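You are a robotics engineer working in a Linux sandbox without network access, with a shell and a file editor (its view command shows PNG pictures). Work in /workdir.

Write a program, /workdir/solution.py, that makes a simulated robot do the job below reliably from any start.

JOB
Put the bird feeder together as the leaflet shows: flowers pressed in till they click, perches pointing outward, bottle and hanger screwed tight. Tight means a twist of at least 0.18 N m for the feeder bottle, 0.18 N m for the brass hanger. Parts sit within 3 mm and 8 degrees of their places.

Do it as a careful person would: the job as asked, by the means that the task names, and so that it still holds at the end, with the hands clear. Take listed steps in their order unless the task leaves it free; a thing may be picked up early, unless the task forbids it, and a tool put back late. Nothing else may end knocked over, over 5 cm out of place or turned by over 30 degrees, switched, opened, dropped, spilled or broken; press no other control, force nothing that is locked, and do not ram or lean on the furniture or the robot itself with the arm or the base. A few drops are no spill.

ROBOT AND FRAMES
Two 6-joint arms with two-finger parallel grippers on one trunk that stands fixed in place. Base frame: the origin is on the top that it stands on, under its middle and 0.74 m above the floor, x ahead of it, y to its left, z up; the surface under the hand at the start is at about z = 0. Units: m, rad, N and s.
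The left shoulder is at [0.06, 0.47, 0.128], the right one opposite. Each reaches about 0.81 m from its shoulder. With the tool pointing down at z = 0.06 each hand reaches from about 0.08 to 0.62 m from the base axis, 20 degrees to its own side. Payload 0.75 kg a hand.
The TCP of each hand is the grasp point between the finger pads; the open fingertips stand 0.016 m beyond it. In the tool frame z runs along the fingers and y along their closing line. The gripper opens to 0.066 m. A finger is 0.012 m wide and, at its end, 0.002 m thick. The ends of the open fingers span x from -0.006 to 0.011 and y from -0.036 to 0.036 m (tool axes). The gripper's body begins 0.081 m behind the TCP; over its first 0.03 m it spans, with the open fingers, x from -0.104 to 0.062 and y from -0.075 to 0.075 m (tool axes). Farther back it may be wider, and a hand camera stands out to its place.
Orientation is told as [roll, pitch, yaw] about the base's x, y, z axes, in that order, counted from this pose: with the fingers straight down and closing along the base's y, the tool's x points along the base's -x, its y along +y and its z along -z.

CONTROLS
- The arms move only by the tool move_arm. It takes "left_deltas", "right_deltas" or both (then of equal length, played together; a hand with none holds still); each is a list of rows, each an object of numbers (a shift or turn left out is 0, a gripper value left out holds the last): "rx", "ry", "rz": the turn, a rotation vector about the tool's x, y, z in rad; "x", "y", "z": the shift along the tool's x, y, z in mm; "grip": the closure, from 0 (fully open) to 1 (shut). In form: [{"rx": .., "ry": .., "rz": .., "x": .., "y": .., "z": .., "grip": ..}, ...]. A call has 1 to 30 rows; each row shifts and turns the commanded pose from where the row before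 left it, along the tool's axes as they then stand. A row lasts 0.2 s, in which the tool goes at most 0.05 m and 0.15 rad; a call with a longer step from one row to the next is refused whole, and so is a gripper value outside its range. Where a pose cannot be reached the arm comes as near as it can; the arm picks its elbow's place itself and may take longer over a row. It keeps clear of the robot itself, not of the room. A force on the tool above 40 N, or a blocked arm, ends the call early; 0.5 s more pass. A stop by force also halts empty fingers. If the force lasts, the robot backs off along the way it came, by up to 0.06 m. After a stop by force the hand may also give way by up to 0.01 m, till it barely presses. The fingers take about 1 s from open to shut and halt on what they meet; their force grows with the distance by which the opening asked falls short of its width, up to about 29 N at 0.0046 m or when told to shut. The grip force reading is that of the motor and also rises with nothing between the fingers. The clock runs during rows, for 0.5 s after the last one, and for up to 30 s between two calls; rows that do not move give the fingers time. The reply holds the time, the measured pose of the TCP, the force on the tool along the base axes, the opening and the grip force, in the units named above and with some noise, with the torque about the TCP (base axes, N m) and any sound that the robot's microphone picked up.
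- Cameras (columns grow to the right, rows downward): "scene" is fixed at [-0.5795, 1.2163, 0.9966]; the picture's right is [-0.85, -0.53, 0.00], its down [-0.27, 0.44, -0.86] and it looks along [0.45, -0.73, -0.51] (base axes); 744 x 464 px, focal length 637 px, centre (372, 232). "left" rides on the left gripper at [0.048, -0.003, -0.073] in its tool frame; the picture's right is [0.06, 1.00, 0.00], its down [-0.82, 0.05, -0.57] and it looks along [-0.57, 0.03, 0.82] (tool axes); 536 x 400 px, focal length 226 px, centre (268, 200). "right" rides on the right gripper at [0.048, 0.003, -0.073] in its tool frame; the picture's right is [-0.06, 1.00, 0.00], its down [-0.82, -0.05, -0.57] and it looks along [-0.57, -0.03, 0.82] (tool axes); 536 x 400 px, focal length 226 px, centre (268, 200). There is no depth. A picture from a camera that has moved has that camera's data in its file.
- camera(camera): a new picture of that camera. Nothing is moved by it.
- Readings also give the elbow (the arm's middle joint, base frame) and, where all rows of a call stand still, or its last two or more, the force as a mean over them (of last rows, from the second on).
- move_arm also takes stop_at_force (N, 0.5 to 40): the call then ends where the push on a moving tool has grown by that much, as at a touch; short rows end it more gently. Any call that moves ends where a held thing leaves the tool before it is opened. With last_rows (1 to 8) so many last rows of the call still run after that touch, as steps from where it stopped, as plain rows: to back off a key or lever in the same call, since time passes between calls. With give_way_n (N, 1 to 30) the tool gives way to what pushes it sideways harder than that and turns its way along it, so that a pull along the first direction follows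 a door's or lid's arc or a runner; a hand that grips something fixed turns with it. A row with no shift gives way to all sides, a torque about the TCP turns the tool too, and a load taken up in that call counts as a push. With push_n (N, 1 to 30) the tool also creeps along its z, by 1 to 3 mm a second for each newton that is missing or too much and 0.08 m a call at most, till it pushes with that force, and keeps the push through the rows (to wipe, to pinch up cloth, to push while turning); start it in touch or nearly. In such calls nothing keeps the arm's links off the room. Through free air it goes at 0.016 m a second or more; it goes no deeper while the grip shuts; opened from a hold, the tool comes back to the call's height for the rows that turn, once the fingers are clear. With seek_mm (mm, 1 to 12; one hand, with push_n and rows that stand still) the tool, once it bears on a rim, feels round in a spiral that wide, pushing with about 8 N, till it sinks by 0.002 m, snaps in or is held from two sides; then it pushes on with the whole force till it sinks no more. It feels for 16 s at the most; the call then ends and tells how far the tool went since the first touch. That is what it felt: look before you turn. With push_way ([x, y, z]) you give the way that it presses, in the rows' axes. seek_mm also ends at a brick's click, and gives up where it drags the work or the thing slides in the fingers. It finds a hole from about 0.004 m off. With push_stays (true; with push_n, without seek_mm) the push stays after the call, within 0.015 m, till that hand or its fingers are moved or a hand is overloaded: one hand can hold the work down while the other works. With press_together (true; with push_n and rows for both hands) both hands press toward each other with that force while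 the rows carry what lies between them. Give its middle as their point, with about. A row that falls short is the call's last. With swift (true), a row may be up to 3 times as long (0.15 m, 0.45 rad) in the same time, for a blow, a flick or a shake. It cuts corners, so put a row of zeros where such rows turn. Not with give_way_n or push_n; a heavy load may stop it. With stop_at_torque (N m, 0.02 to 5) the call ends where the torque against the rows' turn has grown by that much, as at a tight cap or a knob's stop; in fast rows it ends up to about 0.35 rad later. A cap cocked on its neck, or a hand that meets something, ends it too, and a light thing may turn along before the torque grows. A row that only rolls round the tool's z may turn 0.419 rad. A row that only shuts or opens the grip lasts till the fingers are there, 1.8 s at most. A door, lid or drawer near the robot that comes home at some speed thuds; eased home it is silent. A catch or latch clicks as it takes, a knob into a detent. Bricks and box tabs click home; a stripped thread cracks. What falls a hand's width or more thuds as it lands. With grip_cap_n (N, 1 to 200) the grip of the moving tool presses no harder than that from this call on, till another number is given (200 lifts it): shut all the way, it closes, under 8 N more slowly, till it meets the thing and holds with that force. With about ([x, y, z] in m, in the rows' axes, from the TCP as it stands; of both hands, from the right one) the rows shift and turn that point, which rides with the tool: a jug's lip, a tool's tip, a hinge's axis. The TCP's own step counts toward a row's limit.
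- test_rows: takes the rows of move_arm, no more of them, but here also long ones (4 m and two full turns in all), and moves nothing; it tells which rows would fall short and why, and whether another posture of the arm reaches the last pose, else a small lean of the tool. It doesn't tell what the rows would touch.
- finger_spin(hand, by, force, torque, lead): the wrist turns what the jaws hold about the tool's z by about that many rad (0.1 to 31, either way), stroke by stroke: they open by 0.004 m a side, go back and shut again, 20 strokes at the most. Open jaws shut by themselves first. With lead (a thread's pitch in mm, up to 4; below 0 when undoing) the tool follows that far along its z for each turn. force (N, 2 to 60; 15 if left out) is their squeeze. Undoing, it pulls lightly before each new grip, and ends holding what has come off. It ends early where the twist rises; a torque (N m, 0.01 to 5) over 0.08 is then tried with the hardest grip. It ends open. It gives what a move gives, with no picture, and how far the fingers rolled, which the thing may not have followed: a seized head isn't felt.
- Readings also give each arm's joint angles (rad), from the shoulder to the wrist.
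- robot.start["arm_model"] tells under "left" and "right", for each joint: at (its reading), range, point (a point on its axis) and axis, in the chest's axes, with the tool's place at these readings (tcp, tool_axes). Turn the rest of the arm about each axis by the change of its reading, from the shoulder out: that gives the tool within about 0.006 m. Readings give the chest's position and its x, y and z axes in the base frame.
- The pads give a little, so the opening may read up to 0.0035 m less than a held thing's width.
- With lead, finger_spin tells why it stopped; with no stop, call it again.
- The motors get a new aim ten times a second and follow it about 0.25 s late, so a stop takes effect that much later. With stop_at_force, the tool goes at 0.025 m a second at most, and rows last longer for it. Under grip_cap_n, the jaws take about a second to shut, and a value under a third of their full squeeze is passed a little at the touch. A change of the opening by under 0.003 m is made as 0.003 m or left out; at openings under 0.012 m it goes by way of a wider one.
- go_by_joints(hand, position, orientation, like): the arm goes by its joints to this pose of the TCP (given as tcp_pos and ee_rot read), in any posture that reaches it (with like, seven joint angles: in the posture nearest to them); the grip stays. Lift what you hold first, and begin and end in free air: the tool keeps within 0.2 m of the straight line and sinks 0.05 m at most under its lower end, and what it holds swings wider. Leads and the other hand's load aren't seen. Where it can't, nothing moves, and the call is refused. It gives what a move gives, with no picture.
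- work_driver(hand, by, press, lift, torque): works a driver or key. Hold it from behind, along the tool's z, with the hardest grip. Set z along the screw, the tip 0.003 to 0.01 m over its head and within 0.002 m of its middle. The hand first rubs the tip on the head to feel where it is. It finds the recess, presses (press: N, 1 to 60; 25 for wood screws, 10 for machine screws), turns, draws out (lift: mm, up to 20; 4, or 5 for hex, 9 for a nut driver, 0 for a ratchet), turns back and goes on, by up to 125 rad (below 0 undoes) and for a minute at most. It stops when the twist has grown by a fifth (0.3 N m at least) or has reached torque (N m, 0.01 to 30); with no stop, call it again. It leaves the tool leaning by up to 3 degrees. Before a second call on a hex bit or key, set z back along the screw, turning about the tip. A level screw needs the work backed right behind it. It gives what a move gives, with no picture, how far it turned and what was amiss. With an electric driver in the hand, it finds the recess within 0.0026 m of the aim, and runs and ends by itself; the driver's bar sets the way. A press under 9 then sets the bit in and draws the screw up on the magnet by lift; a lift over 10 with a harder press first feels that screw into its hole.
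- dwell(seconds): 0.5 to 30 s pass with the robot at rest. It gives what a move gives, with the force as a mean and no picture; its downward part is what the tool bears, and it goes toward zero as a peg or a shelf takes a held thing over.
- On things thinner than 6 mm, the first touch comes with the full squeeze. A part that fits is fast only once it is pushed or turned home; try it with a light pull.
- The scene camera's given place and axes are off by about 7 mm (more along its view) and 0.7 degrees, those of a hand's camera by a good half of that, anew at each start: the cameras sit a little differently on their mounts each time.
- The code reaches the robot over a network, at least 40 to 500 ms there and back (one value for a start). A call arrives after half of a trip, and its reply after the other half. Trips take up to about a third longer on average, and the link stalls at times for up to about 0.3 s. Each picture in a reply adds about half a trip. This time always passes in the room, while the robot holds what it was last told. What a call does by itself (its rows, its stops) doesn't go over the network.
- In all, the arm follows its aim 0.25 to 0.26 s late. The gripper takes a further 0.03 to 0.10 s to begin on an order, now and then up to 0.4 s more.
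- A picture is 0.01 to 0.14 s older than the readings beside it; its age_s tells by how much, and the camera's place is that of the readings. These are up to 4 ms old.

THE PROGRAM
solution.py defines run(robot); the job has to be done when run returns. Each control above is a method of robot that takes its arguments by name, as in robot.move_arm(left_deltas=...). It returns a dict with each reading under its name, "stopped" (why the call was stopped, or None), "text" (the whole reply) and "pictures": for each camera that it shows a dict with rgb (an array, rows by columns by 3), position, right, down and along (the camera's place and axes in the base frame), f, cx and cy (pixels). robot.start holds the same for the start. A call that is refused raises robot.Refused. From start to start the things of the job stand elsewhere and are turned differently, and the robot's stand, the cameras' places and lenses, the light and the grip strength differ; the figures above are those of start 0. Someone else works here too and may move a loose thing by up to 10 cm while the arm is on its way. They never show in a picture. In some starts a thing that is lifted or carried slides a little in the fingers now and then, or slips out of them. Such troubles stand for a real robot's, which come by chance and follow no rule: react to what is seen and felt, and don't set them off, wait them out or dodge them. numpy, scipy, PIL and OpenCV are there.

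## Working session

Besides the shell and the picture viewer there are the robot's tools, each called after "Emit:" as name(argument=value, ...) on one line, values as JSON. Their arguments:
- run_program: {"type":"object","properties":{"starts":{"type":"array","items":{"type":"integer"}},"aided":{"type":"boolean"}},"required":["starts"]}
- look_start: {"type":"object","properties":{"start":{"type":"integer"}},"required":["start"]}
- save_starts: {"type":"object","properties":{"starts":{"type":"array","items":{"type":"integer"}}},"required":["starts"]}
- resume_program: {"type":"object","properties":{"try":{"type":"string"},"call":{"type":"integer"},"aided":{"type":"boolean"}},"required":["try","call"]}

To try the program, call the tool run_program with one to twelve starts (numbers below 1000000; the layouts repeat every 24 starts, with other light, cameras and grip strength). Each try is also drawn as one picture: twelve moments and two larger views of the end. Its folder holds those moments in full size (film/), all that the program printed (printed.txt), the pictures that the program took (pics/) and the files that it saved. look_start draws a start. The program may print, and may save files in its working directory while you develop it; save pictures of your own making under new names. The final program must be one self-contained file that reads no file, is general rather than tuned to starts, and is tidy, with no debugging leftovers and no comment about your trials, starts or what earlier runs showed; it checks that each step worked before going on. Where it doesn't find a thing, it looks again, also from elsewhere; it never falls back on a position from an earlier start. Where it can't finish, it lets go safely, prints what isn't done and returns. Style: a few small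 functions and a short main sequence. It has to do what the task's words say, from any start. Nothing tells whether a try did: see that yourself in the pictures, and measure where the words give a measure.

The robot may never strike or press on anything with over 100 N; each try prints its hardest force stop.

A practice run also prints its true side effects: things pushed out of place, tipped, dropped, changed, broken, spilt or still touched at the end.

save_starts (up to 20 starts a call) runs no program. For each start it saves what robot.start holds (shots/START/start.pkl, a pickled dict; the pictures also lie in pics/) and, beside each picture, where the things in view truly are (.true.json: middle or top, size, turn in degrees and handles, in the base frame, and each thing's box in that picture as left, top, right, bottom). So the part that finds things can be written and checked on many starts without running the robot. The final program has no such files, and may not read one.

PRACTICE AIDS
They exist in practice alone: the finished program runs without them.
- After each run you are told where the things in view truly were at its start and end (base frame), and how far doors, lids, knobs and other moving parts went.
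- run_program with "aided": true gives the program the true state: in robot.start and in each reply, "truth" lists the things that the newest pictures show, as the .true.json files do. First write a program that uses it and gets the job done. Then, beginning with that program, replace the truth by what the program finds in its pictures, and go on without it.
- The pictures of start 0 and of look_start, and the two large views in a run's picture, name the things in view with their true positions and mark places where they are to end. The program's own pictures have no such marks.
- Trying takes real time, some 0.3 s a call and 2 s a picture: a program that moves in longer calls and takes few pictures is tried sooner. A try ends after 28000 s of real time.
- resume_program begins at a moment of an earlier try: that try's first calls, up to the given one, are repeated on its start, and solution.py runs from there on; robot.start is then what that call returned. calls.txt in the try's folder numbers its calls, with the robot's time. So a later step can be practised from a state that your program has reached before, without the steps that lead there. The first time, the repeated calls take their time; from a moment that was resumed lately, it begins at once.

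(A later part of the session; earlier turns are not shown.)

```bash
cd /workdir && wc -l src/*.py && cat src/a_geom.py src/b_arm.py
```

```text
  102 src/a_geom.py
  248 src/b_arm.py
  201 src/c_vision.py
  138 src/d_parts.py
  293 src/e_world.py
  208 src/f_look.py
  100 src/g_plan.py
  152 src/h_handle.py
  199 src/i_fit.py
  152 src/j_job.py
 1793 total
"""Put the bird feeder together with two arms, guided by their hand cameras.

Poses are 4x4 matrices in the base frame; shapes are lists of convex point sets.
"""
import copy
import functools
import itertools

import cv2
import numpy as np
from scipy.optimize import least_squares
from scipy.spatial import ConvexHull
from scipy.spatial.transform import Rotation

MM = 0.001
DEG = np.pi / 180
X, Y, Z = np.eye(3)
inv = np.linalg.inv
norm = np.linalg.norm


class Trouble(Exception):
    """A step could not be done."""


class Setback(Trouble):
    """One try at a step failed; it may be tried again."""


class Blocked(Setback):
    """A part cannot be gripped or brought to its goal as things lie."""


# ---------------------------------------------------------------- geometry

def pose(shift=(0, 0, 0), turn=(0, 0, 0)):
    """Pose, or stack of poses, from shifts and rotation vectors."""
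    shift, turn = np.broadcast_arrays(np.asarray(shift, float), np.asarray(turn, float))
    T = np.zeros(shift.shape[:-1] + (4, 4))
    R = Rotation.from_rotvec(turn.reshape(-1, 3).copy()).as_matrix()
    T[..., :3, :3], T[..., :3, 3], T[..., 3, 3] = R.reshape(T[..., :3, :3].shape), shift, 1
    return T


def turned(axis, angle):
    return pose(turn=np.multiply.outer(angle, axis))


def raised(T, height):
    return pose(height * Z) @ T


def rotvec(T):
    return Rotation.from_matrix(T[..., :3, :3]).as_rotvec()


def apply(T, points):
    return points @ np.swapaxes(T[..., :3, :3], -1, -2) + (
        T[..., None, :3, 3] if np.ndim(points) > 1 else T[..., :3, 3])


def tilt(T):
    return np.arccos(np.clip(T[..., 2, 2], -1, 1))


def ramp(x, zero, one):
    return np.clip((x - zero) / (one - zero), 0, 1)


def around(n):
    return np.arange(n) * 2 * np.pi / n


def lathe(*profile, n=24):
    """Solid of revolution through (radius, height) pairs in mm."""
    a, grow = around(n), 1 + (np.pi / n) ** 2 / 3
    return MM * np.vstack([np.c_[grow * r * np.cos(a), grow * r * np.sin(a), np.full(n, z)]
                           for r, z in profile])


def ring(*profile, n=24):
    rims = lathe(*profile, n=n).reshape(-1, n, 3)
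    return [rims[:, [i - 1, i]].reshape(-1, 3) for i in range(n)]


def box(xs, ys, zs):
    """Box between limits in mm."""
    return MM * np.array([(x, y, z) for x in xs for y in ys for z in zs], float)


def skin(pieces, spacing):
    """Points spread over the surface of a shape."""
    points = []
    for piece in pieces:
        for corners in piece[ConvexHull(piece).simplices]:
            n = int(norm(corners - np.roll(corners, 1, 0), axis=1).max() / spacing * 2) + 1
            mix = [(i, j, n - i - j) for i in range(n + 1) for j in range(n + 1 - i)]
            points.append(np.array(mix) / n @ corners)
    points = np.vstack(pieces + points)
    return points[np.unique(np.round(points / spacing), axis=0, return_index=True)[1]]


# ---------------------------------------------------------------- arms

DOWN = turned(Y, np.pi)                 # the tool's axes at roll = pitch = yaw = 0
UPPER_ARM = np.array([0.05955, 0, 0.3])
FOREARM, HAND = 0.3, 0.1998
LOWEST = np.array([-2.9, -1.7, 0.1, -2.6, 0.25, -2.9])
HIGHEST = np.array([2.9, 1.15, 2.9, 2.6, 2.1, 2.9])
STRETCH = 0.598                         # farthest the wrist is sent from the shoulder
SLIP = np.array([2, 3, 4, 5, 5, 5]) * 0.001     # the least that each joint moves by
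STIFFNESS = np.array([150, 275, 240, 50, 50, 15])   # of the joints, in N m per rad
DRAG = 8.5                              # more upward force than the joints' friction accounts for
WIDEST = 0.066


def finger(side, opening):
    """One finger in the tool's axes: its blade and its root."""
    blade = MM * np.array([(-2, 0, 16.4), (9, 0, 16.4), (-2, 2, 16.4), (9, 2, 16.4),
                           (19, 5, -38), (19, 26, -38), (-21, 5, -38), (-21, 26, -38)])
    root = box((-26, 26), (6, 34), (-60, -38))
    return [(piece + Y * opening / 2) * (1, side, 1) for piece in (blade, root)]


def chain(q):
    """Poses of the elbow, the wrist and the TCP from the shoulder, for joint angles q."""
    q = np.moveaxis(q, -1, 0)
    elbow = (turned(Z, q[0]) @ turned(Y, q[1]) @ pose(UPPER_ARM) @ turned(Y, q[2] - np.pi / 2))
    wrist = elbow @ pose(FOREARM * X) @ turned(X, q[3]) @ turned(Y, q[4])
    return elbow, wrist, wrist @ turned(X, q[5]) @ pose(HAND * X, np.pi / 2 * Y)


def lag(q, way):
    """How far the soft joints rest from their aim after moving the given way."""
    elbow, wrist, tool = chain(q)
    lever = [(T[..., :2, 3] * np.stack([np.cos(q[..., 0]), np.sin(q[..., 0])], -1)).sum(-1)
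             for T in (elbow, wrist, tool)]
    load = 7.0 * lever[0] + 6.4 * lever[1] + 3.2 * lever[2]
    sag, band = np.zeros(q.shape), np.zeros(q.shape) + (3, 7.5, 7, 3.5, 4, 3.5)
    sag[..., 1], sag[..., 2] = 3.9 + 2.95 * load, 8
    band[..., 1] += 1.95 * np.abs(load)
    return 0.001 * (sag - way * band)


class Arm:
    """One arm. Its readings are off by constant joint offsets, which calibrate() finds."""
    residue = np.eye(4)     # what was rounded off the last row
    played = 0              # rows since the last move by the joints

    def __init__(self, robot, name):
        self.robot, self.name = robot, name
        side = 1 if name == "right" else -1
        self.signs = np.array([side, 1, 1, side, 1, side])
        self.base = pose((0.06, -0.47 * side, 0.128))
        self.home = pose((0.3, -0.47 * side, 0.3)) @ DOWN
        self.offset = np.zeros(6)
        self.trim = np.zeros(6)         # learnt part of each joint's lag
        self.held, self.heard = None, ""
        self.other = None
        self.balance = np.float32(1)    # colour balance of its camera
        self.read(robot.start)
        self.aim, self.aim_known = self.reading, False
        self.given_mount = inv(self.tool) @ camera_pose(robot.start["pictures"][name])
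        self.mount = self.given_mount

    def forward(self, q):
        return self.base @ chain(q)[2]

    def inverse(self, T, stretch=STRETCH):
        """Joint angles for tool poses, and how far within the arm's limits they lie."""
        wrist = T[..., :3, 3] - HAND * T[..., :3, 2] - self.base[:3, 3]
        span, upper = norm(wrist, axis=-1), norm(UPPER_ARM)
        kink = np.arctan2(UPPER_ARM[0], UPPER_ARM[2])
        d = np.clip(span, 0.05, stretch)
        q0 = np.arctan2(wrist[..., 1], wrist[..., 0])
        q1 = (np.arccos(wrist[..., 2] / span) - kink
              - np.arccos((upper ** 2 + d ** 2 - FOREARM ** 2) / (2 * upper * d)))
        q2 = kink + np.arccos((d ** 2 - upper ** 2 - FOREARM ** 2) / (2 * upper * FOREARM))
        M = turned(Y, np.pi / 2 - q1 - q2) @ turned(Z, -q0) @ T @ turned(Y, -np.pi / 2)
        q = np.stack([q0, q1, q2, np.arctan2(M[..., 1, 0], -M[..., 2, 0]),
                      np.arccos(np.clip(M[..., 0, 0], -1, 1)),
                      np.arctan2(M[..., 0, 1], M[..., 0, 2])], -1)
        room = np.minimum(q - self.offset - LOWEST, HIGHEST + self.offset - q).min(-1)
        return q, np.minimum(room, 10 * np.minimum(STRETCH - span, span - 0.17))

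    def joints_read(self, T):
        return self.inverse(T, 0.6055)[0]

    def read(self, reply):
        turn = Rotation.from_euler("xyz", reply[self.name + "_ee_rot"]).as_rotvec()
        self.reading = self.joints_read(pose(reply[self.name + "_tcp_pos"], turn) @ DOWN)
        self.opening = reply[self.name + "_opening"]
        self.reply = reply

    @property
    def q(self):
        return self.reading + self.offset

    @property
    def tool(self):
        return self.forward(self.q)

    def rows(self, rows, **options):
        """Play rows; False if they ended early, after which neither arm's aim is known."""
        reply = self.robot.move_arm(**{self.name + "_deltas": rows}, **options)
        self.heard += reply.get("heard") or ""
        self.played += len(rows)
        ended = reply["stopped"] or "out of reach" in reply["text"]
        for arm in (self, self.other):
            arm.read(reply)
            if ended:
                arm.aim, arm.aim_known = arm.reading, False
        if self.held and self.opening < self.held.width - 3.5 * MM:
            part = self.held.part
            part.T, part.support = part.kind.grounded(self.tool @ self.held.T), 0
            self.held = None
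            raise Setback(f"the {part.kind.name} slipped out of the fingers")
        return not ended

    @property
    def twist(self):
        """The torque against a forward roll of the tool."""
        return -self.forward(self.reading)[:3, 2] @ self.reply[self.name + "_torque"]

    def roll(self, angle):
        """Turn the last joint to an angle."""
        n = int(abs(angle - self.aim[5]) / 0.41) + 1
        step = round(float(angle - self.aim[5]) / n, 3)
        self.aim = np.r_[self.aim[:5], self.aim[5] + n * step]
        self.rows([{"rz": step}] * n)

    def grip(self, opening, force=200):
        if abs(opening - self.opening) > 1.5 * MM:
            closure = float(np.clip(1 - opening / WIDEST, 0, 1))
            self.rows([{"grip": closure}, {}], grip_cap_n=force)

    def row(self, step):
        """A step as a row of round numbers, so that the aim does not drift."""
        step = self.residue @ step
        shift, turn = step[:3, 3].round(4), rotvec(step).round(3)
        self.residue = inv(pose(shift, turn)) @ step
        return dict(zip(("x", "y", "z", "rx", "ry", "rz"), np.r_[shift / MM, turn].round(3).tolist()))

    def play(self, aims):
        """Command a series of joint readings; False if the move was stopped."""
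        rows = []
        for aim in np.clip(aims, LOWEST - 0.03, HIGHEST + 0.03):
            for n in itertools.count(2):
                poses = self.forward(np.linspace(self.aim, aim, n))
                steps = inv(poses[:-1]) @ poses[1:]
                if max(norm(steps[:, :3, 3], axis=1)) < 0.048 and max(norm(rotvec(steps), axis=1)) < 0.145:
                    break
            rows += map(self.row, steps)
            self.aim = aim
        rows.append({})
        return all(self.rows(rows[i:i + 30]) for i in range(0, len(rows), 30))

    def aims(self, path, boost=0.0):
        """What to command for a series of true joint angles: each joint is led by its lag."""
        way = np.clip(np.diff(path, axis=0, prepend=[self.q]) / 0.0004, -1, 1)
        return path - self.offset - lag(path, way) - self.trim + way * boost

    def follow(self, path, boost=0.0):
        """Move through true joint angles and come to rest."""
        aims = self.aims(np.vstack([path, path[-1]]), boost)
        return self.play(np.insert(aims, -1, aims[-2], 0))

    def glide(self, goal, step=0.012):
        """Move the tool straight to a pose, by steps of the given length."""
        start = self.tool
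        move = inv(start) @ goal
        n = int(max(norm(move[:3, 3]), 0.2 * norm(rotvec(move))) / step) + 1
        t = np.arange(1, n + 1)[:, None] / n
        return self.follow(self.inverse(start @ pose(t * move[:3, 3], t * rotvec(move)))[0])

    def sink(self, depth):
        """Go down step by step, till something holds the hand up; gives how much is left to go."""
        start, left = self.tool, [depth]
        path = self.inverse(pose(-np.outer(np.arange(0.002, depth + 0.007, 0.002), Z)) @ start)[0]
        for aim in self.aims(path):
            free = self.play([aim])
            left.append(depth + (self.tool - start)[2, 3])
            stuck = len(left) > 2 and left[-3] - left[-1] < 1 * MM
            if not free or left[-1] < 1 * MM or (stuck and self.reply[self.name + "_ft_force"][2] > DRAG):
                break
        return left[-1]

    def stir(self, radius):
        """Strain the wrist once round a circle, so that a peg which rests on a rim slips in."""
        circle = radius * np.c_[np.cos(around(8)), np.sin(around(8))]
        steps = np.zeros((10, 6))
        steps[:9, 3:5] = circle[[*range(8), 0]] @ np.linalg.pinv(self.jacobian()[:2, 3:5], 0.2).T
        self.play(self.aim + steps)

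    def bear(self, force):
        """Bear straight down on what the hand touches; 0 takes the strain out of the joints."""
        aim = self.aims((self.q - force * self.jacobian()[2] / STIFFNESS)[None])[0]
        if self.aim_known:
            self.play(np.linspace(self.aim, np.r_[aim[:5], self.aim[5]], 2 + int(force / 7))[1:])

    def miss(self, goal):
        move = inv(self.tool) @ goal
        return max(norm(move[:3, 3]), 0.04 * norm(rotvec(move)))

    def jacobian(self):
        """Shift and turn of the tool, in the base's axes, for a small move of each joint."""
        tool, moved = self.tool, self.forward(self.q + 1e-4 * np.eye(6))
        return np.c_[(moved - tool)[:, :3, 3], rotvec(moved @ inv(tool))].T / 1e-4

    def settle(self, goal, aside=1.2 * MM, above=1.5 * MM, tries=8):
        """Nudge the tool onto a pose. The joints slip in jumps, so as few as possible move."""
        scale = 1 / np.array([aside, aside, above, 0.02, 0.02, 0.02])
        boost = np.zeros(6)
        for _ in range(tries):
            q, tool = self.q, self.tool
            error = scale * np.r_[(goal - tool)[:3, 3], rotvec(goal @ inv(tool))]
            if max(norm(error[:2]), *np.abs(error[2:])) < 1:
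                return True
            J, choices = scale[:, None] * self.jacobian(), []
            for used in list(itertools.product((0, 1), repeat=6))[1:]:
                step = np.linalg.lstsq(J * used, error, rcond=None)[0] * used
                step = np.sign(step) * np.maximum(np.abs(step), SLIP)
                choices.append((norm(error - J @ step) ** 2 + norm(J * used * SLIP * 0.7) ** 2, step))
            step = min(choices, key=lambda choice: choice[0])[1]
            if not self.follow(q + step[None], boost):
                break
            stuck = np.abs(self.q - q) < 0.3 * np.abs(step)
            boost = np.where(stuck, boost + 0.002, 0)
            self.trim += 0.25 * np.clip(self.q - q - step, -0.01, 0.01) * ~stuck
        return False

    def jump(self, q):
        """Go by the joints, which also makes the commanded pose known."""
        aim = q - self.offset - lag(q, np.clip((q - self.q) / 0.01, -1, 1))
        T = self.forward(aim)
        angles = Rotation.from_matrix((T @ DOWN)[:3, :3]).as_euler("xyz")
        try:
            self.read(self.robot.go_by_joints(
                hand=self.name, position=T[:3, 3].tolist(), orientation=angles.tolist(),
                like=np.insert(aim * self.signs, 2, 0).tolist()))
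        except self.robot.Refused:
            self.follow(q[None])
            return
        self.aim_known, self.played = not self.reply["stopped"], 0
        self.aim = aim if self.aim_known else self.reading

    def picture(self):
        return Picture(self, self.robot.camera(camera=self.name)["pictures"][self.name])
```

```bash
cd /workdir && cat src/c_vision.py src/d_parts.py
```

```text
# ---------------------------------------------------------------- pictures

# Each colour is judged from log(red / green), log(blue / green) and brightness,
# after the picture is balanced so that the table top has a fixed colour.
TABLE = np.array([130, 162, 126], np.float32)
COLOURS = {
    "table": lambda r, b, v: ramp(abs(r + 0.21), 0.14, 0.08) * ramp(abs(b + 0.24), 0.14, 0.08),
    "red": lambda r, b, v: ramp(r, 0.2, 0.5) * ramp(b, -0.5, -0.3),
    "yellow": lambda r, b, v: (ramp(b + np.maximum(r, 0), -0.42, -0.7) * ramp(r, 0.7, 0.5)
                               * ramp(r, -0.3, -0.15)),
    "maroon": lambda r, b, v: ramp(r, 0.25, 0.5) * ramp(b, -0.9, -0.4),
    "brass": lambda r, b, v: ramp(b, -0.4, -0.7) * ramp(r, -0.2, 0),
    "black": lambda r, b, v: (ramp(v, 0.75, 0.5) * ramp(r - 0.35 * v, -0.36, -0.24)
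                              * ramp(r, 0.45, 0.25) * ramp(b, -0.4, -0.2)),
    "white": lambda r, b, v: ramp(v, 0.3, 0.5) * ramp(r + b, -0.35, -0.15) * ramp(r, 0.3, 0.15),
    "green": lambda r, b, v: ramp(r, -0.28, -0.45),
    "wood": lambda r, b, v: (ramp(r, -0.08, 0.1) * ramp(r, 0.6, 0.45) * ramp(b, -0.95, -0.7)
                             * ramp(b, -0.1, -0.2)),
    "dark": lambda r, b, v: ramp(v, 0.75, 0.25),
    "brightness": lambda r, b, v: v,
    "bottle": lambda r, b, v: np.maximum(ramp(b, -0.2, -0.09) * ramp(v, 0.45, 0.65),
                                         ramp(r, -0.15, -0.03) * ramp(b, -0.4, -0.25)),
}


def camera_pose(data):
    axes = Rotation.from_matrix(np.c_[data["right"], data["down"], data["along"]])
    return pose(data["position"], axes.as_rotvec())


def sample(image, pixels):
    pixels = pixels.astype(np.float32)
    return cv2.remap(image, pixels[..., 0], pixels[..., 1], cv2.INTER_LINEAR,
                     borderMode=cv2.BORDER_REPLICATE)


class Tones:
    def __init__(self, rgb, balance):
        self.rgb, self.balance = rgb, balance


@functools.lru_cache(16)
def colour_map(tones, name):
    r, g, b = cv2.split(cv2.GaussianBlur(np.float32(tones.rgb), (0, 0), 0.7) * tones.balance + 6)
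    return COLOURS[name](np.log(r / g), np.log(b / g), np.maximum(np.maximum(r, g), b) / 168)


class Picture:
    """A hand camera's picture, with a mask of what must not be looked at."""

    def __init__(self, arm, data):
        self.arm, self.f = arm, data["f"]
        self.middle = np.array([data["cx"], data["cy"]]) - 0.5
        self.reading = arm.joints_read(camera_pose(data) @ inv(arm.given_mount))
        self.opening = arm.opening
        self.rgb = np.ascontiguousarray(data["rgb"], np.uint8)
        self.size = self.rgb.shape[:2]
        some = self.rgb[::4, ::4].reshape(-1, 3)
        r, g, b = some.T
        top = some[(g > 1.08 * r) & (g > 1.03 * b) & (r > 0.6 * g) & (g > 60)]
        if len(top) > 300:
            arm.balance = np.float32(TABLE / np.median(top, axis=0))
        self.colour = functools.partial(colour_map, Tones(self.rgb, arm.balance))
        self.place()

    def place(self):
        """Work out the camera's pose with the arm's present calibration."""
        self.tool = self.arm.forward(self.reading + self.arm.offset)
        self.eye = self.tool @ self.arm.mount
        self.view = inv(self.eye)
        self.hidden = np.ones(self.size, np.uint8)
        self.hidden[2:-2, 2:-2] = 0
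        fingers = finger(1, self.opening) + finger(-1, self.opening)
        self.hidden = self.without([(fingers, self.tool)]).hidden

    def project(self, points, T=np.eye(4)):
        p = apply(self.view @ T, points)
        return p[..., :2] / np.maximum(p[..., 2:], 0.001) * self.f + self.middle, p[..., 2]

    def on_level(self, pixel, height):
        ray = self.eye[:3, :3] @ np.r_[(pixel - self.middle) / self.f, 1]
        return self.eye[:3, 3] + ray * (height - self.eye[2, 3]) / min(ray[2], -0.01)

    def silhouette(self, pieces, T):
        mask = np.zeros(self.size, np.uint8)
        for piece in pieces:
            pixels, depth = self.project(piece, T)
            if depth.min() > 0.005:
                hull = cv2.convexHull((16 * pixels).astype(np.int32))
                cv2.fillConvexPoly(mask, hull, 1, shift=4)
        return mask

    def without(self, bodies):
        """The same picture with some (pieces, pose) bodies masked out."""
        other = copy.copy(self)
        for pieces, T in bodies:
            other.hidden = other.hidden | cv2.dilate(self.silhouette(pieces, T), np.ones((5, 5)))
        return other

    def rim(self, corners, T):
        """Points along a convex figure's outline, and their outward normals in the picture."""
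        pixels, depth = self.project(corners, T)
        if depth.min() < 0.01:
            return np.zeros((0, 3)), np.zeros((0, 2))
        i = cv2.convexHull(pixels.astype(np.float32), returnPoints=False).ravel()
        j = np.roll(i, -1)
        sides = pixels[j] - pixels[i]
        lengths = norm(sides, axis=1) + 1e-9
        ends = np.cumsum(lengths)
        n = int(np.clip(ends[-1] / 2.5, 4, 400))
        along = (np.arange(n) + 0.5) * ends[-1] / n
        k = np.searchsorted(ends, along)
        i, j, t = i[k], j[k], 1 - (ends[k] - along) / lengths[k]
        t = t * depth[i] / (t * depth[i] + (1 - t) * depth[j])
        return (corners[i] + t[:, None] * (corners[j] - corners[i]),
                sides[k, ::-1] * (1, -1) / lengths[k, None])

    def shows(self, pixels):
        return sample(self.hidden, pixels[:, None])[:, 0] == 0

    def expected_edges(self, kind, T):
        """The outline and the marks of a part, as (colour, points, normals)."""
        points, normals = map(np.vstack, zip(*[self.rim(piece, T) for piece in kind.pieces]))
        if len(points):
            beside = self.project(points, T)[0] + 2 * normals
            free = sample(self.silhouette(kind.pieces, T), beside[:, None])[:, 0] == 0
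            yield kind.colour, points[free], normals[free]
        eye = apply(inv(T), self.eye[:3, 3])
        for colour, corners in kind.marks:
            sight = eye - corners.mean(0)
            if sight[2] > 0.35 * norm(sight):
                yield (colour, *self.rim(corners, T))

    def find_edges(self, colour, pixels, normals, reach):
        """Where a colour ends along each normal, and how clearly."""
        steps = np.arange(-reach - 2, reach + 2.1)
        c = sample(self.colour(colour), pixels[:, None] + steps[:, None] * normals[:, None])
        fall = (c[:, :-4] + c[:, 1:-3] - c[:, 3:-1] - c[:, 4:]) / 2
        best = np.argmax(fall * (1 - 0.4 * (steps[2:-2] / reach) ** 2), axis=1)
        edges = pixels + steps[best + 2, None] * normals
        for _ in range(2):
            across = np.arange(-2.25, 2.3, 0.5)[:, None] * normals[:, None]
            c = sample(self.rgb, edges[:, None] + across).astype(float)
            inner, outer = c[:, :2].mean(1, keepdims=True), c[:, -2:].mean(1, keepdims=True)
            share = ((c - outer) * (inner - outer)).sum(2) / (((inner - outer) ** 2).sum(2) + 1)
            edges = edges + (np.clip(share, 0, 1).sum(1, keepdims=True) / 2 - 2.5) * normals
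        clear = ramp(fall[np.arange(len(best)), best], 0.15, 0.5)
        return edges, clear * self.shows(edges + 2 * normals)

    def match(self, kind, T, reach):
        """Points on a part's edges, their normals, where they show and how clearly."""
        found = [(np.zeros((0, 3)), np.zeros((0, 2)), np.zeros((0, 2)), np.zeros(0))]
        for colour, points, normals in self.expected_edges(kind, T):
            pixels = self.project(points, T)[0]
            seen = self.shows(pixels + 2 * normals) if len(points) else np.zeros(0, bool)
            if seen.any():
                found.append((apply(T, points[seen]), normals[seen],
                              *self.find_edges(colour, pixels[seen], normals[seen], reach)))
        return found


class Fit:
    """A part's pose fitted to the edges in a picture.

    The pose may leave its first guess by about `spread` (shifts, then turns) in `frame`.
    `riders` are (kind, pose on the part) of other parts on top of it, lowest first; they hide
    some of its edges, and those that sit on it without play add their own.
    """

    def __init__(self, picture, kind, guess, spread, reach=8, frame=None, riders=()):
        frame = pose(apply(guess, kind.centre)) if frame is None else frame
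        local, spread, change = inv(frame) @ guess, np.array(spread), np.zeros(6)
        self.picture, self.T = picture, guess
        layers = []
        for rider, seat in riders[::-1]:
            layers += [(picture, rider, seat)] if rider.firm else []
            picture = picture.without([(rider.pieces, guess @ seat)])
        layers.append((picture, kind, np.eye(4)))
        for reach in [r for r in (24, 18, 12, 8, 5, 3, 3, 3) if r <= reach]:
            found = [edges for layer, each, seat in layers
                     for edges in layer.match(each, self.T @ seat, reach)]
            points, normals, edges, clear = map(np.concatenate, zip(*found))
            points = apply(inv(self.T), points)
            for _ in range(3):
                pixels, depth = picture.project(points, self.T)
                error = ((edges - pixels) * normals).sum(1)
                slope = np.c_[picture.f * normals, -((pixels - picture.middle) * normals).sum(1)]
                slope = slope / depth[:, None] @ (picture.view @ frame)[:3, :3]
                lever = apply(inv(frame) @ self.T, points) - change[:3]
                J = np.c_[slope, np.cross(lever, slope)]
                tolerance = np.maximum(max(reach / 2.5, 1.2), 0.5 * MM * picture.f / depth)
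                weight = clear / (1 + (error / tolerance) ** 2) ** 2
                self.information = J.T @ (J * weight[:, None])
                stiff = reach / spread ** 2
                change += np.linalg.solve(self.information + np.diag(stiff),
                                          J.T @ (weight * error) - stiff * change)
                self.T = frame @ pose(change[:3], change[3:]) @ local
        self.support = weight.sum()
        self.quality = self.support / (len(weight) + 5)


# ---------------------------------------------------------------- the parts

UPRIGHT, ON_SIDE = np.eye(4), turned(Y, 90 * DEG)
PAD = np.array([3, 0, 12]) * MM         # where the fingers bear on a part, in the tool's axes
ROUND = 99                              # how often a round part repeats in a full turn
GAP = 6 * MM                            # room beside each finger before it closes


class Grasp:
    """A pose of the tool in a part's axes, with how unwelcome it is and if it serves to fit it."""

    def __init__(self, T, width, cost, fits):
        self.T, self.width, self.cost, self.fits = T, width, cost, fits
        self.opening = min(width + 2 * GAP, WIDEST)


def grasps(height, width, leans, spins=(0,), cost=0, fits=True, shift=(0, 0, 0), axis=UPRIGHT):
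    """Grasps across an axis: from the top, or leaning about the closing line (mm, degrees)."""
    return [Grasp(axis @ pose(height * MM * Z, spin * Z) @ turned(Y, lean * DEG) @ DOWN
                  @ pose(np.array(shift) * MM - PAD), width * MM, cost, fits)
            for spin in spins for lean in leans]


class Kind:
    """A kind of part: its looks, the ways it lies or may be put down, and its grasps."""

    def __init__(self, name, count, colour, pieces, grasps, marks=(), rests=(UPRIGHT,),
                 stands=(UPRIGHT,), repeats=ROUND, brightness=(0, 9), squeeze=200, firm=False):
        self.name, self.count, self.colour, self.brightness = name, count, colour, brightness
        self.pieces, self.marks, self.repeats, self.firm = pieces, marks, repeats, firm
        self.rests, self.stands, self.grasps, self.squeeze = rests, stands, grasps, squeeze
        self.spins = turned(Z, around(24 if repeats == ROUND else 1))
        self.corners = np.vstack(pieces)
        self.centre = (self.corners.min(0) + self.corners.max(0)) / 2
        self.radius = norm(self.corners - self.centre, axis=1).max()
        self.skin = skin(pieces, self.radius / 5)

    def headings(self, rest, n):
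        """The part lying like this, at those of n turns about the vertical that differ."""
        different = n // self.repeats if abs(rest[2, 2]) > 0.99 else n
        return turned(Z, around(n)[:max(different, 1)]) @ rest

    def grounded(self, T, place=None):
        """The pose let down onto the table, with the part's centre over a place if given."""
        shift = np.zeros(T.shape[:-2] + (3,))
        shift[..., 2] = -apply(T, self.corners)[..., 2].min(-1)
        if place is not None:
            shift[..., :2] = place[:2] - apply(T, self.centre)[..., :2]
        return pose(shift) @ T

    def settled(self, T):
        """The poses into which the part rocks when it is let go at some poses."""
        ups = np.array([(rest @ turn)[2, :3] for rest in self.rests for turn in turned(Z, around(2))])
        up = (T[:, :3, :3] @ ups[(T[:, 2, :3] @ ups.T).argmax(1), :, None])[..., 0]
        centre = pose(apply(T, self.centre))
        return self.grounded(centre @ pose(turn=np.cross(up, Z)) @ inv(centre) @ T)


def resting(up):
    """The turn that brings a direction of a part to the top."""
    axis = np.cross(up, Z)
    return turned(axis / norm(axis), np.arccos(up[2] / norm(up)))


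def copies(poses, *pieces):
    return [apply(T, piece) for T in poses for piece in pieces]


PORTS = turned(Z, around(4)) @ pose(50 * MM * X)
SOCKETS = turned(Z, around(4)) @ pose(80 * MM * X)
FLIPS, CROSSWISE = around(2), around(2) + 90 * DEG
ON_AXIS, SHALLOW = (3, 0, 0), (0, 0, -3)

DISH = Kind(
    "dish", 1, "red",
    [lathe((65, 0), (70, 11.5), (70, 20.3), (65.8, 25), n=72), lathe((15, 25), (15, 42), (13, 44))]
    + copies(PORTS, lathe((9, 25), (9, 35.5)))
    + copies(SOCKETS, box((-20, 9), (-9, 9), (5.7, 24.6))),
    grasps(37, 31, range(-45, 46, 15), around(4))
    + grasps(37, 31, (-15, 0, 15), around(4) + 45 * DEG),
    [("dark", mark) for mark in [lathe((10.55, 44))] + copies(PORTS, lathe((4.22, 34.1)))
     + copies(SOCKETS, box((-4.25, 4.25), (-4.25, 4.25), (23,)))], repeats=4)
FLOWER = Kind(
    "flower", 4, "yellow",
    [lathe((13.95, 16.6), (13.95, 25)), lathe((8.45, 9.3), (8.45, 16.6)),
     lathe((2.7, 0), (3.9, 1.2), (3.9, 9.3), n=12)],
    grasps(21, 27, (-15, 0, 15)) + grasps(21, 27, (-15, 0, 15), cost=2, shift=SHALLOW)
    + grasps(21, 27, (-45, -30, 30, 45), fits=False)
    + grasps(21, 27, (-30, 30), cost=2, fits=False, shift=SHALLOW)
    + grasps(21, 27, (-90, -65, 65, 90), cost=1, fits=False)
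    + grasps(16, 27, (-135, -130, 130, 135), cost=1, fits=False),
    [("maroon", lathe((3.45, 25)))],
    [UPRIGHT, turned(Y, 57 * DEG), ON_SIDE, turned(Y, 180 * DEG)],
    [UPRIGHT, turned(Y, 85 * DEG)], brightness=(0.93, 9), firm=True)
PERCH = Kind(
    "perch", 4, "black",
    [box((-7.7, 7.7), (-7.7, 7.7), (13, 28.7)), box((-4, 4), (-4, 4), (0.5, 13)),
     box((7, 34), (-2.35, 2.35), (16.3, 20.5)),
     apply(pose((0.0342, 0, 0.0182), 90 * DEG * X), lathe((2.8, -22), (2.8, 22), n=12))],
    grasps(21, 15.6, [*range(-135, 46, 15), 135]) + grasps(21, 15.6, range(-45, 136, 15), [np.pi])
    + grasps(24.5, 15.6, (-30, 0, 30), FLIPS, 2)
    + grasps(27, 15.6, (-55, -45, 45, 55), CROSSWISE, 2, shift=SHALLOW)
    + grasps(33, 5.6, (-20, 0, 20), CROSSWISE, 1, False, axis=pose(18.2 * MM * Z) @ ON_SIDE),
    rests=[turned(Y, 26 * DEG), UPRIGHT, resting(X), resting((0.33, 0.94, 0)),
           resting((0.33, -0.94, 0)), turned(Y, 166 * DEG)],
    stands=[turned(Y, 26 * DEG), resting(X)], repeats=1)
SEAL = Kind(
    "seal", 1, "white", ring((24, 0), (24, 8.5), (17.5, 8.5), (16.5, 7.5), (16.5, 0)),
    grasps(5.5, 48, (-15, 0, 15)) + grasps(7, 48, (-30, 30), cost=1), squeeze=6)
BOTTLE = Kind(
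    "bottle", 1, "bottle",
    [lathe((22.7, 0), (22.7, 16)), lathe((19, 16), (19, 21)),
     lathe((19, 21), (28, 34.5), (29, 38.5), (29, 106), (27.4, 114), (18.7, 122)),
     lathe((17.8, 122), (17.8, 126.3)), lathe((3.5, 126), (3.5, 157), n=12)],
    grasps(99, 58, [0], shift=ON_AXIS) + grasps(90, 58, (-60, -50, -40, 40, 50, 60), fits=False)
    + grasps(72, 58, (-115, -90, 90, 115), fits=False),
    [("red", lathe((17.8, 122), (17.8, 126.3)))], [ON_SIDE, UPRIGHT], [UPRIGHT, ON_SIDE], firm=True)
MOAT = Kind(
    "moat", 1, "green", [lathe((27, 0), (27, 18.1), n=40), lathe((8.5, 10), (8.5, 21.2))],
    grasps(11, 54, range(-30, 31, 15)) + grasps(11, 54, (-60, -45, 45, 60), fits=False),
    [("dark", lathe((4.4, 21.2))), ("dark", lathe((23.8, 18.1), n=40))],
    [UPRIGHT, ON_SIDE], squeeze=15, firm=True)
HANGER = Kind(
    "hanger", 1, "brass",
    [lathe((13, 0), (13, 14.7), (10.4, 17.3))]
    + copies([pose(31.75 * MM * Z, 90 * DEG * X)],
             *ring(*zip(12.25 + 2.2 * np.cos(around(6)), 2.2 * np.sin(around(6))), n=12)),
    grasps(6.5, 26, [0], FLIPS, shift=ON_AXIS)
    + grasps(9, 26, (-75, -65, -55, 55, 65, 75), CROSSWISE, fits=False)
    + grasps(8, 26, (-135, -108, -90, 90, 108, 135), CROSSWISE, fits=False)
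    + grasps(9, 26, (-108, -70, 70, 108), np.radians([72, 108, 252, 288]), 1, False),
    rests=[turned(X, 108 * DEG), UPRIGHT], stands=turned(X, np.radians([0, 15, 28, 108, -108])),
    repeats=2, brightness=(0, 1.1))
SPOT = Kind(        # a place to touch with the fingertips
    "spot", 1, "red", [box((-1, 1), (-1, 1), (0, 1))], grasps(4.4, 0, range(-40, 41, 20)))
LOOSE = [BOTTLE, MOAT, SEAL, FLOWER, HANGER, PERCH]
```

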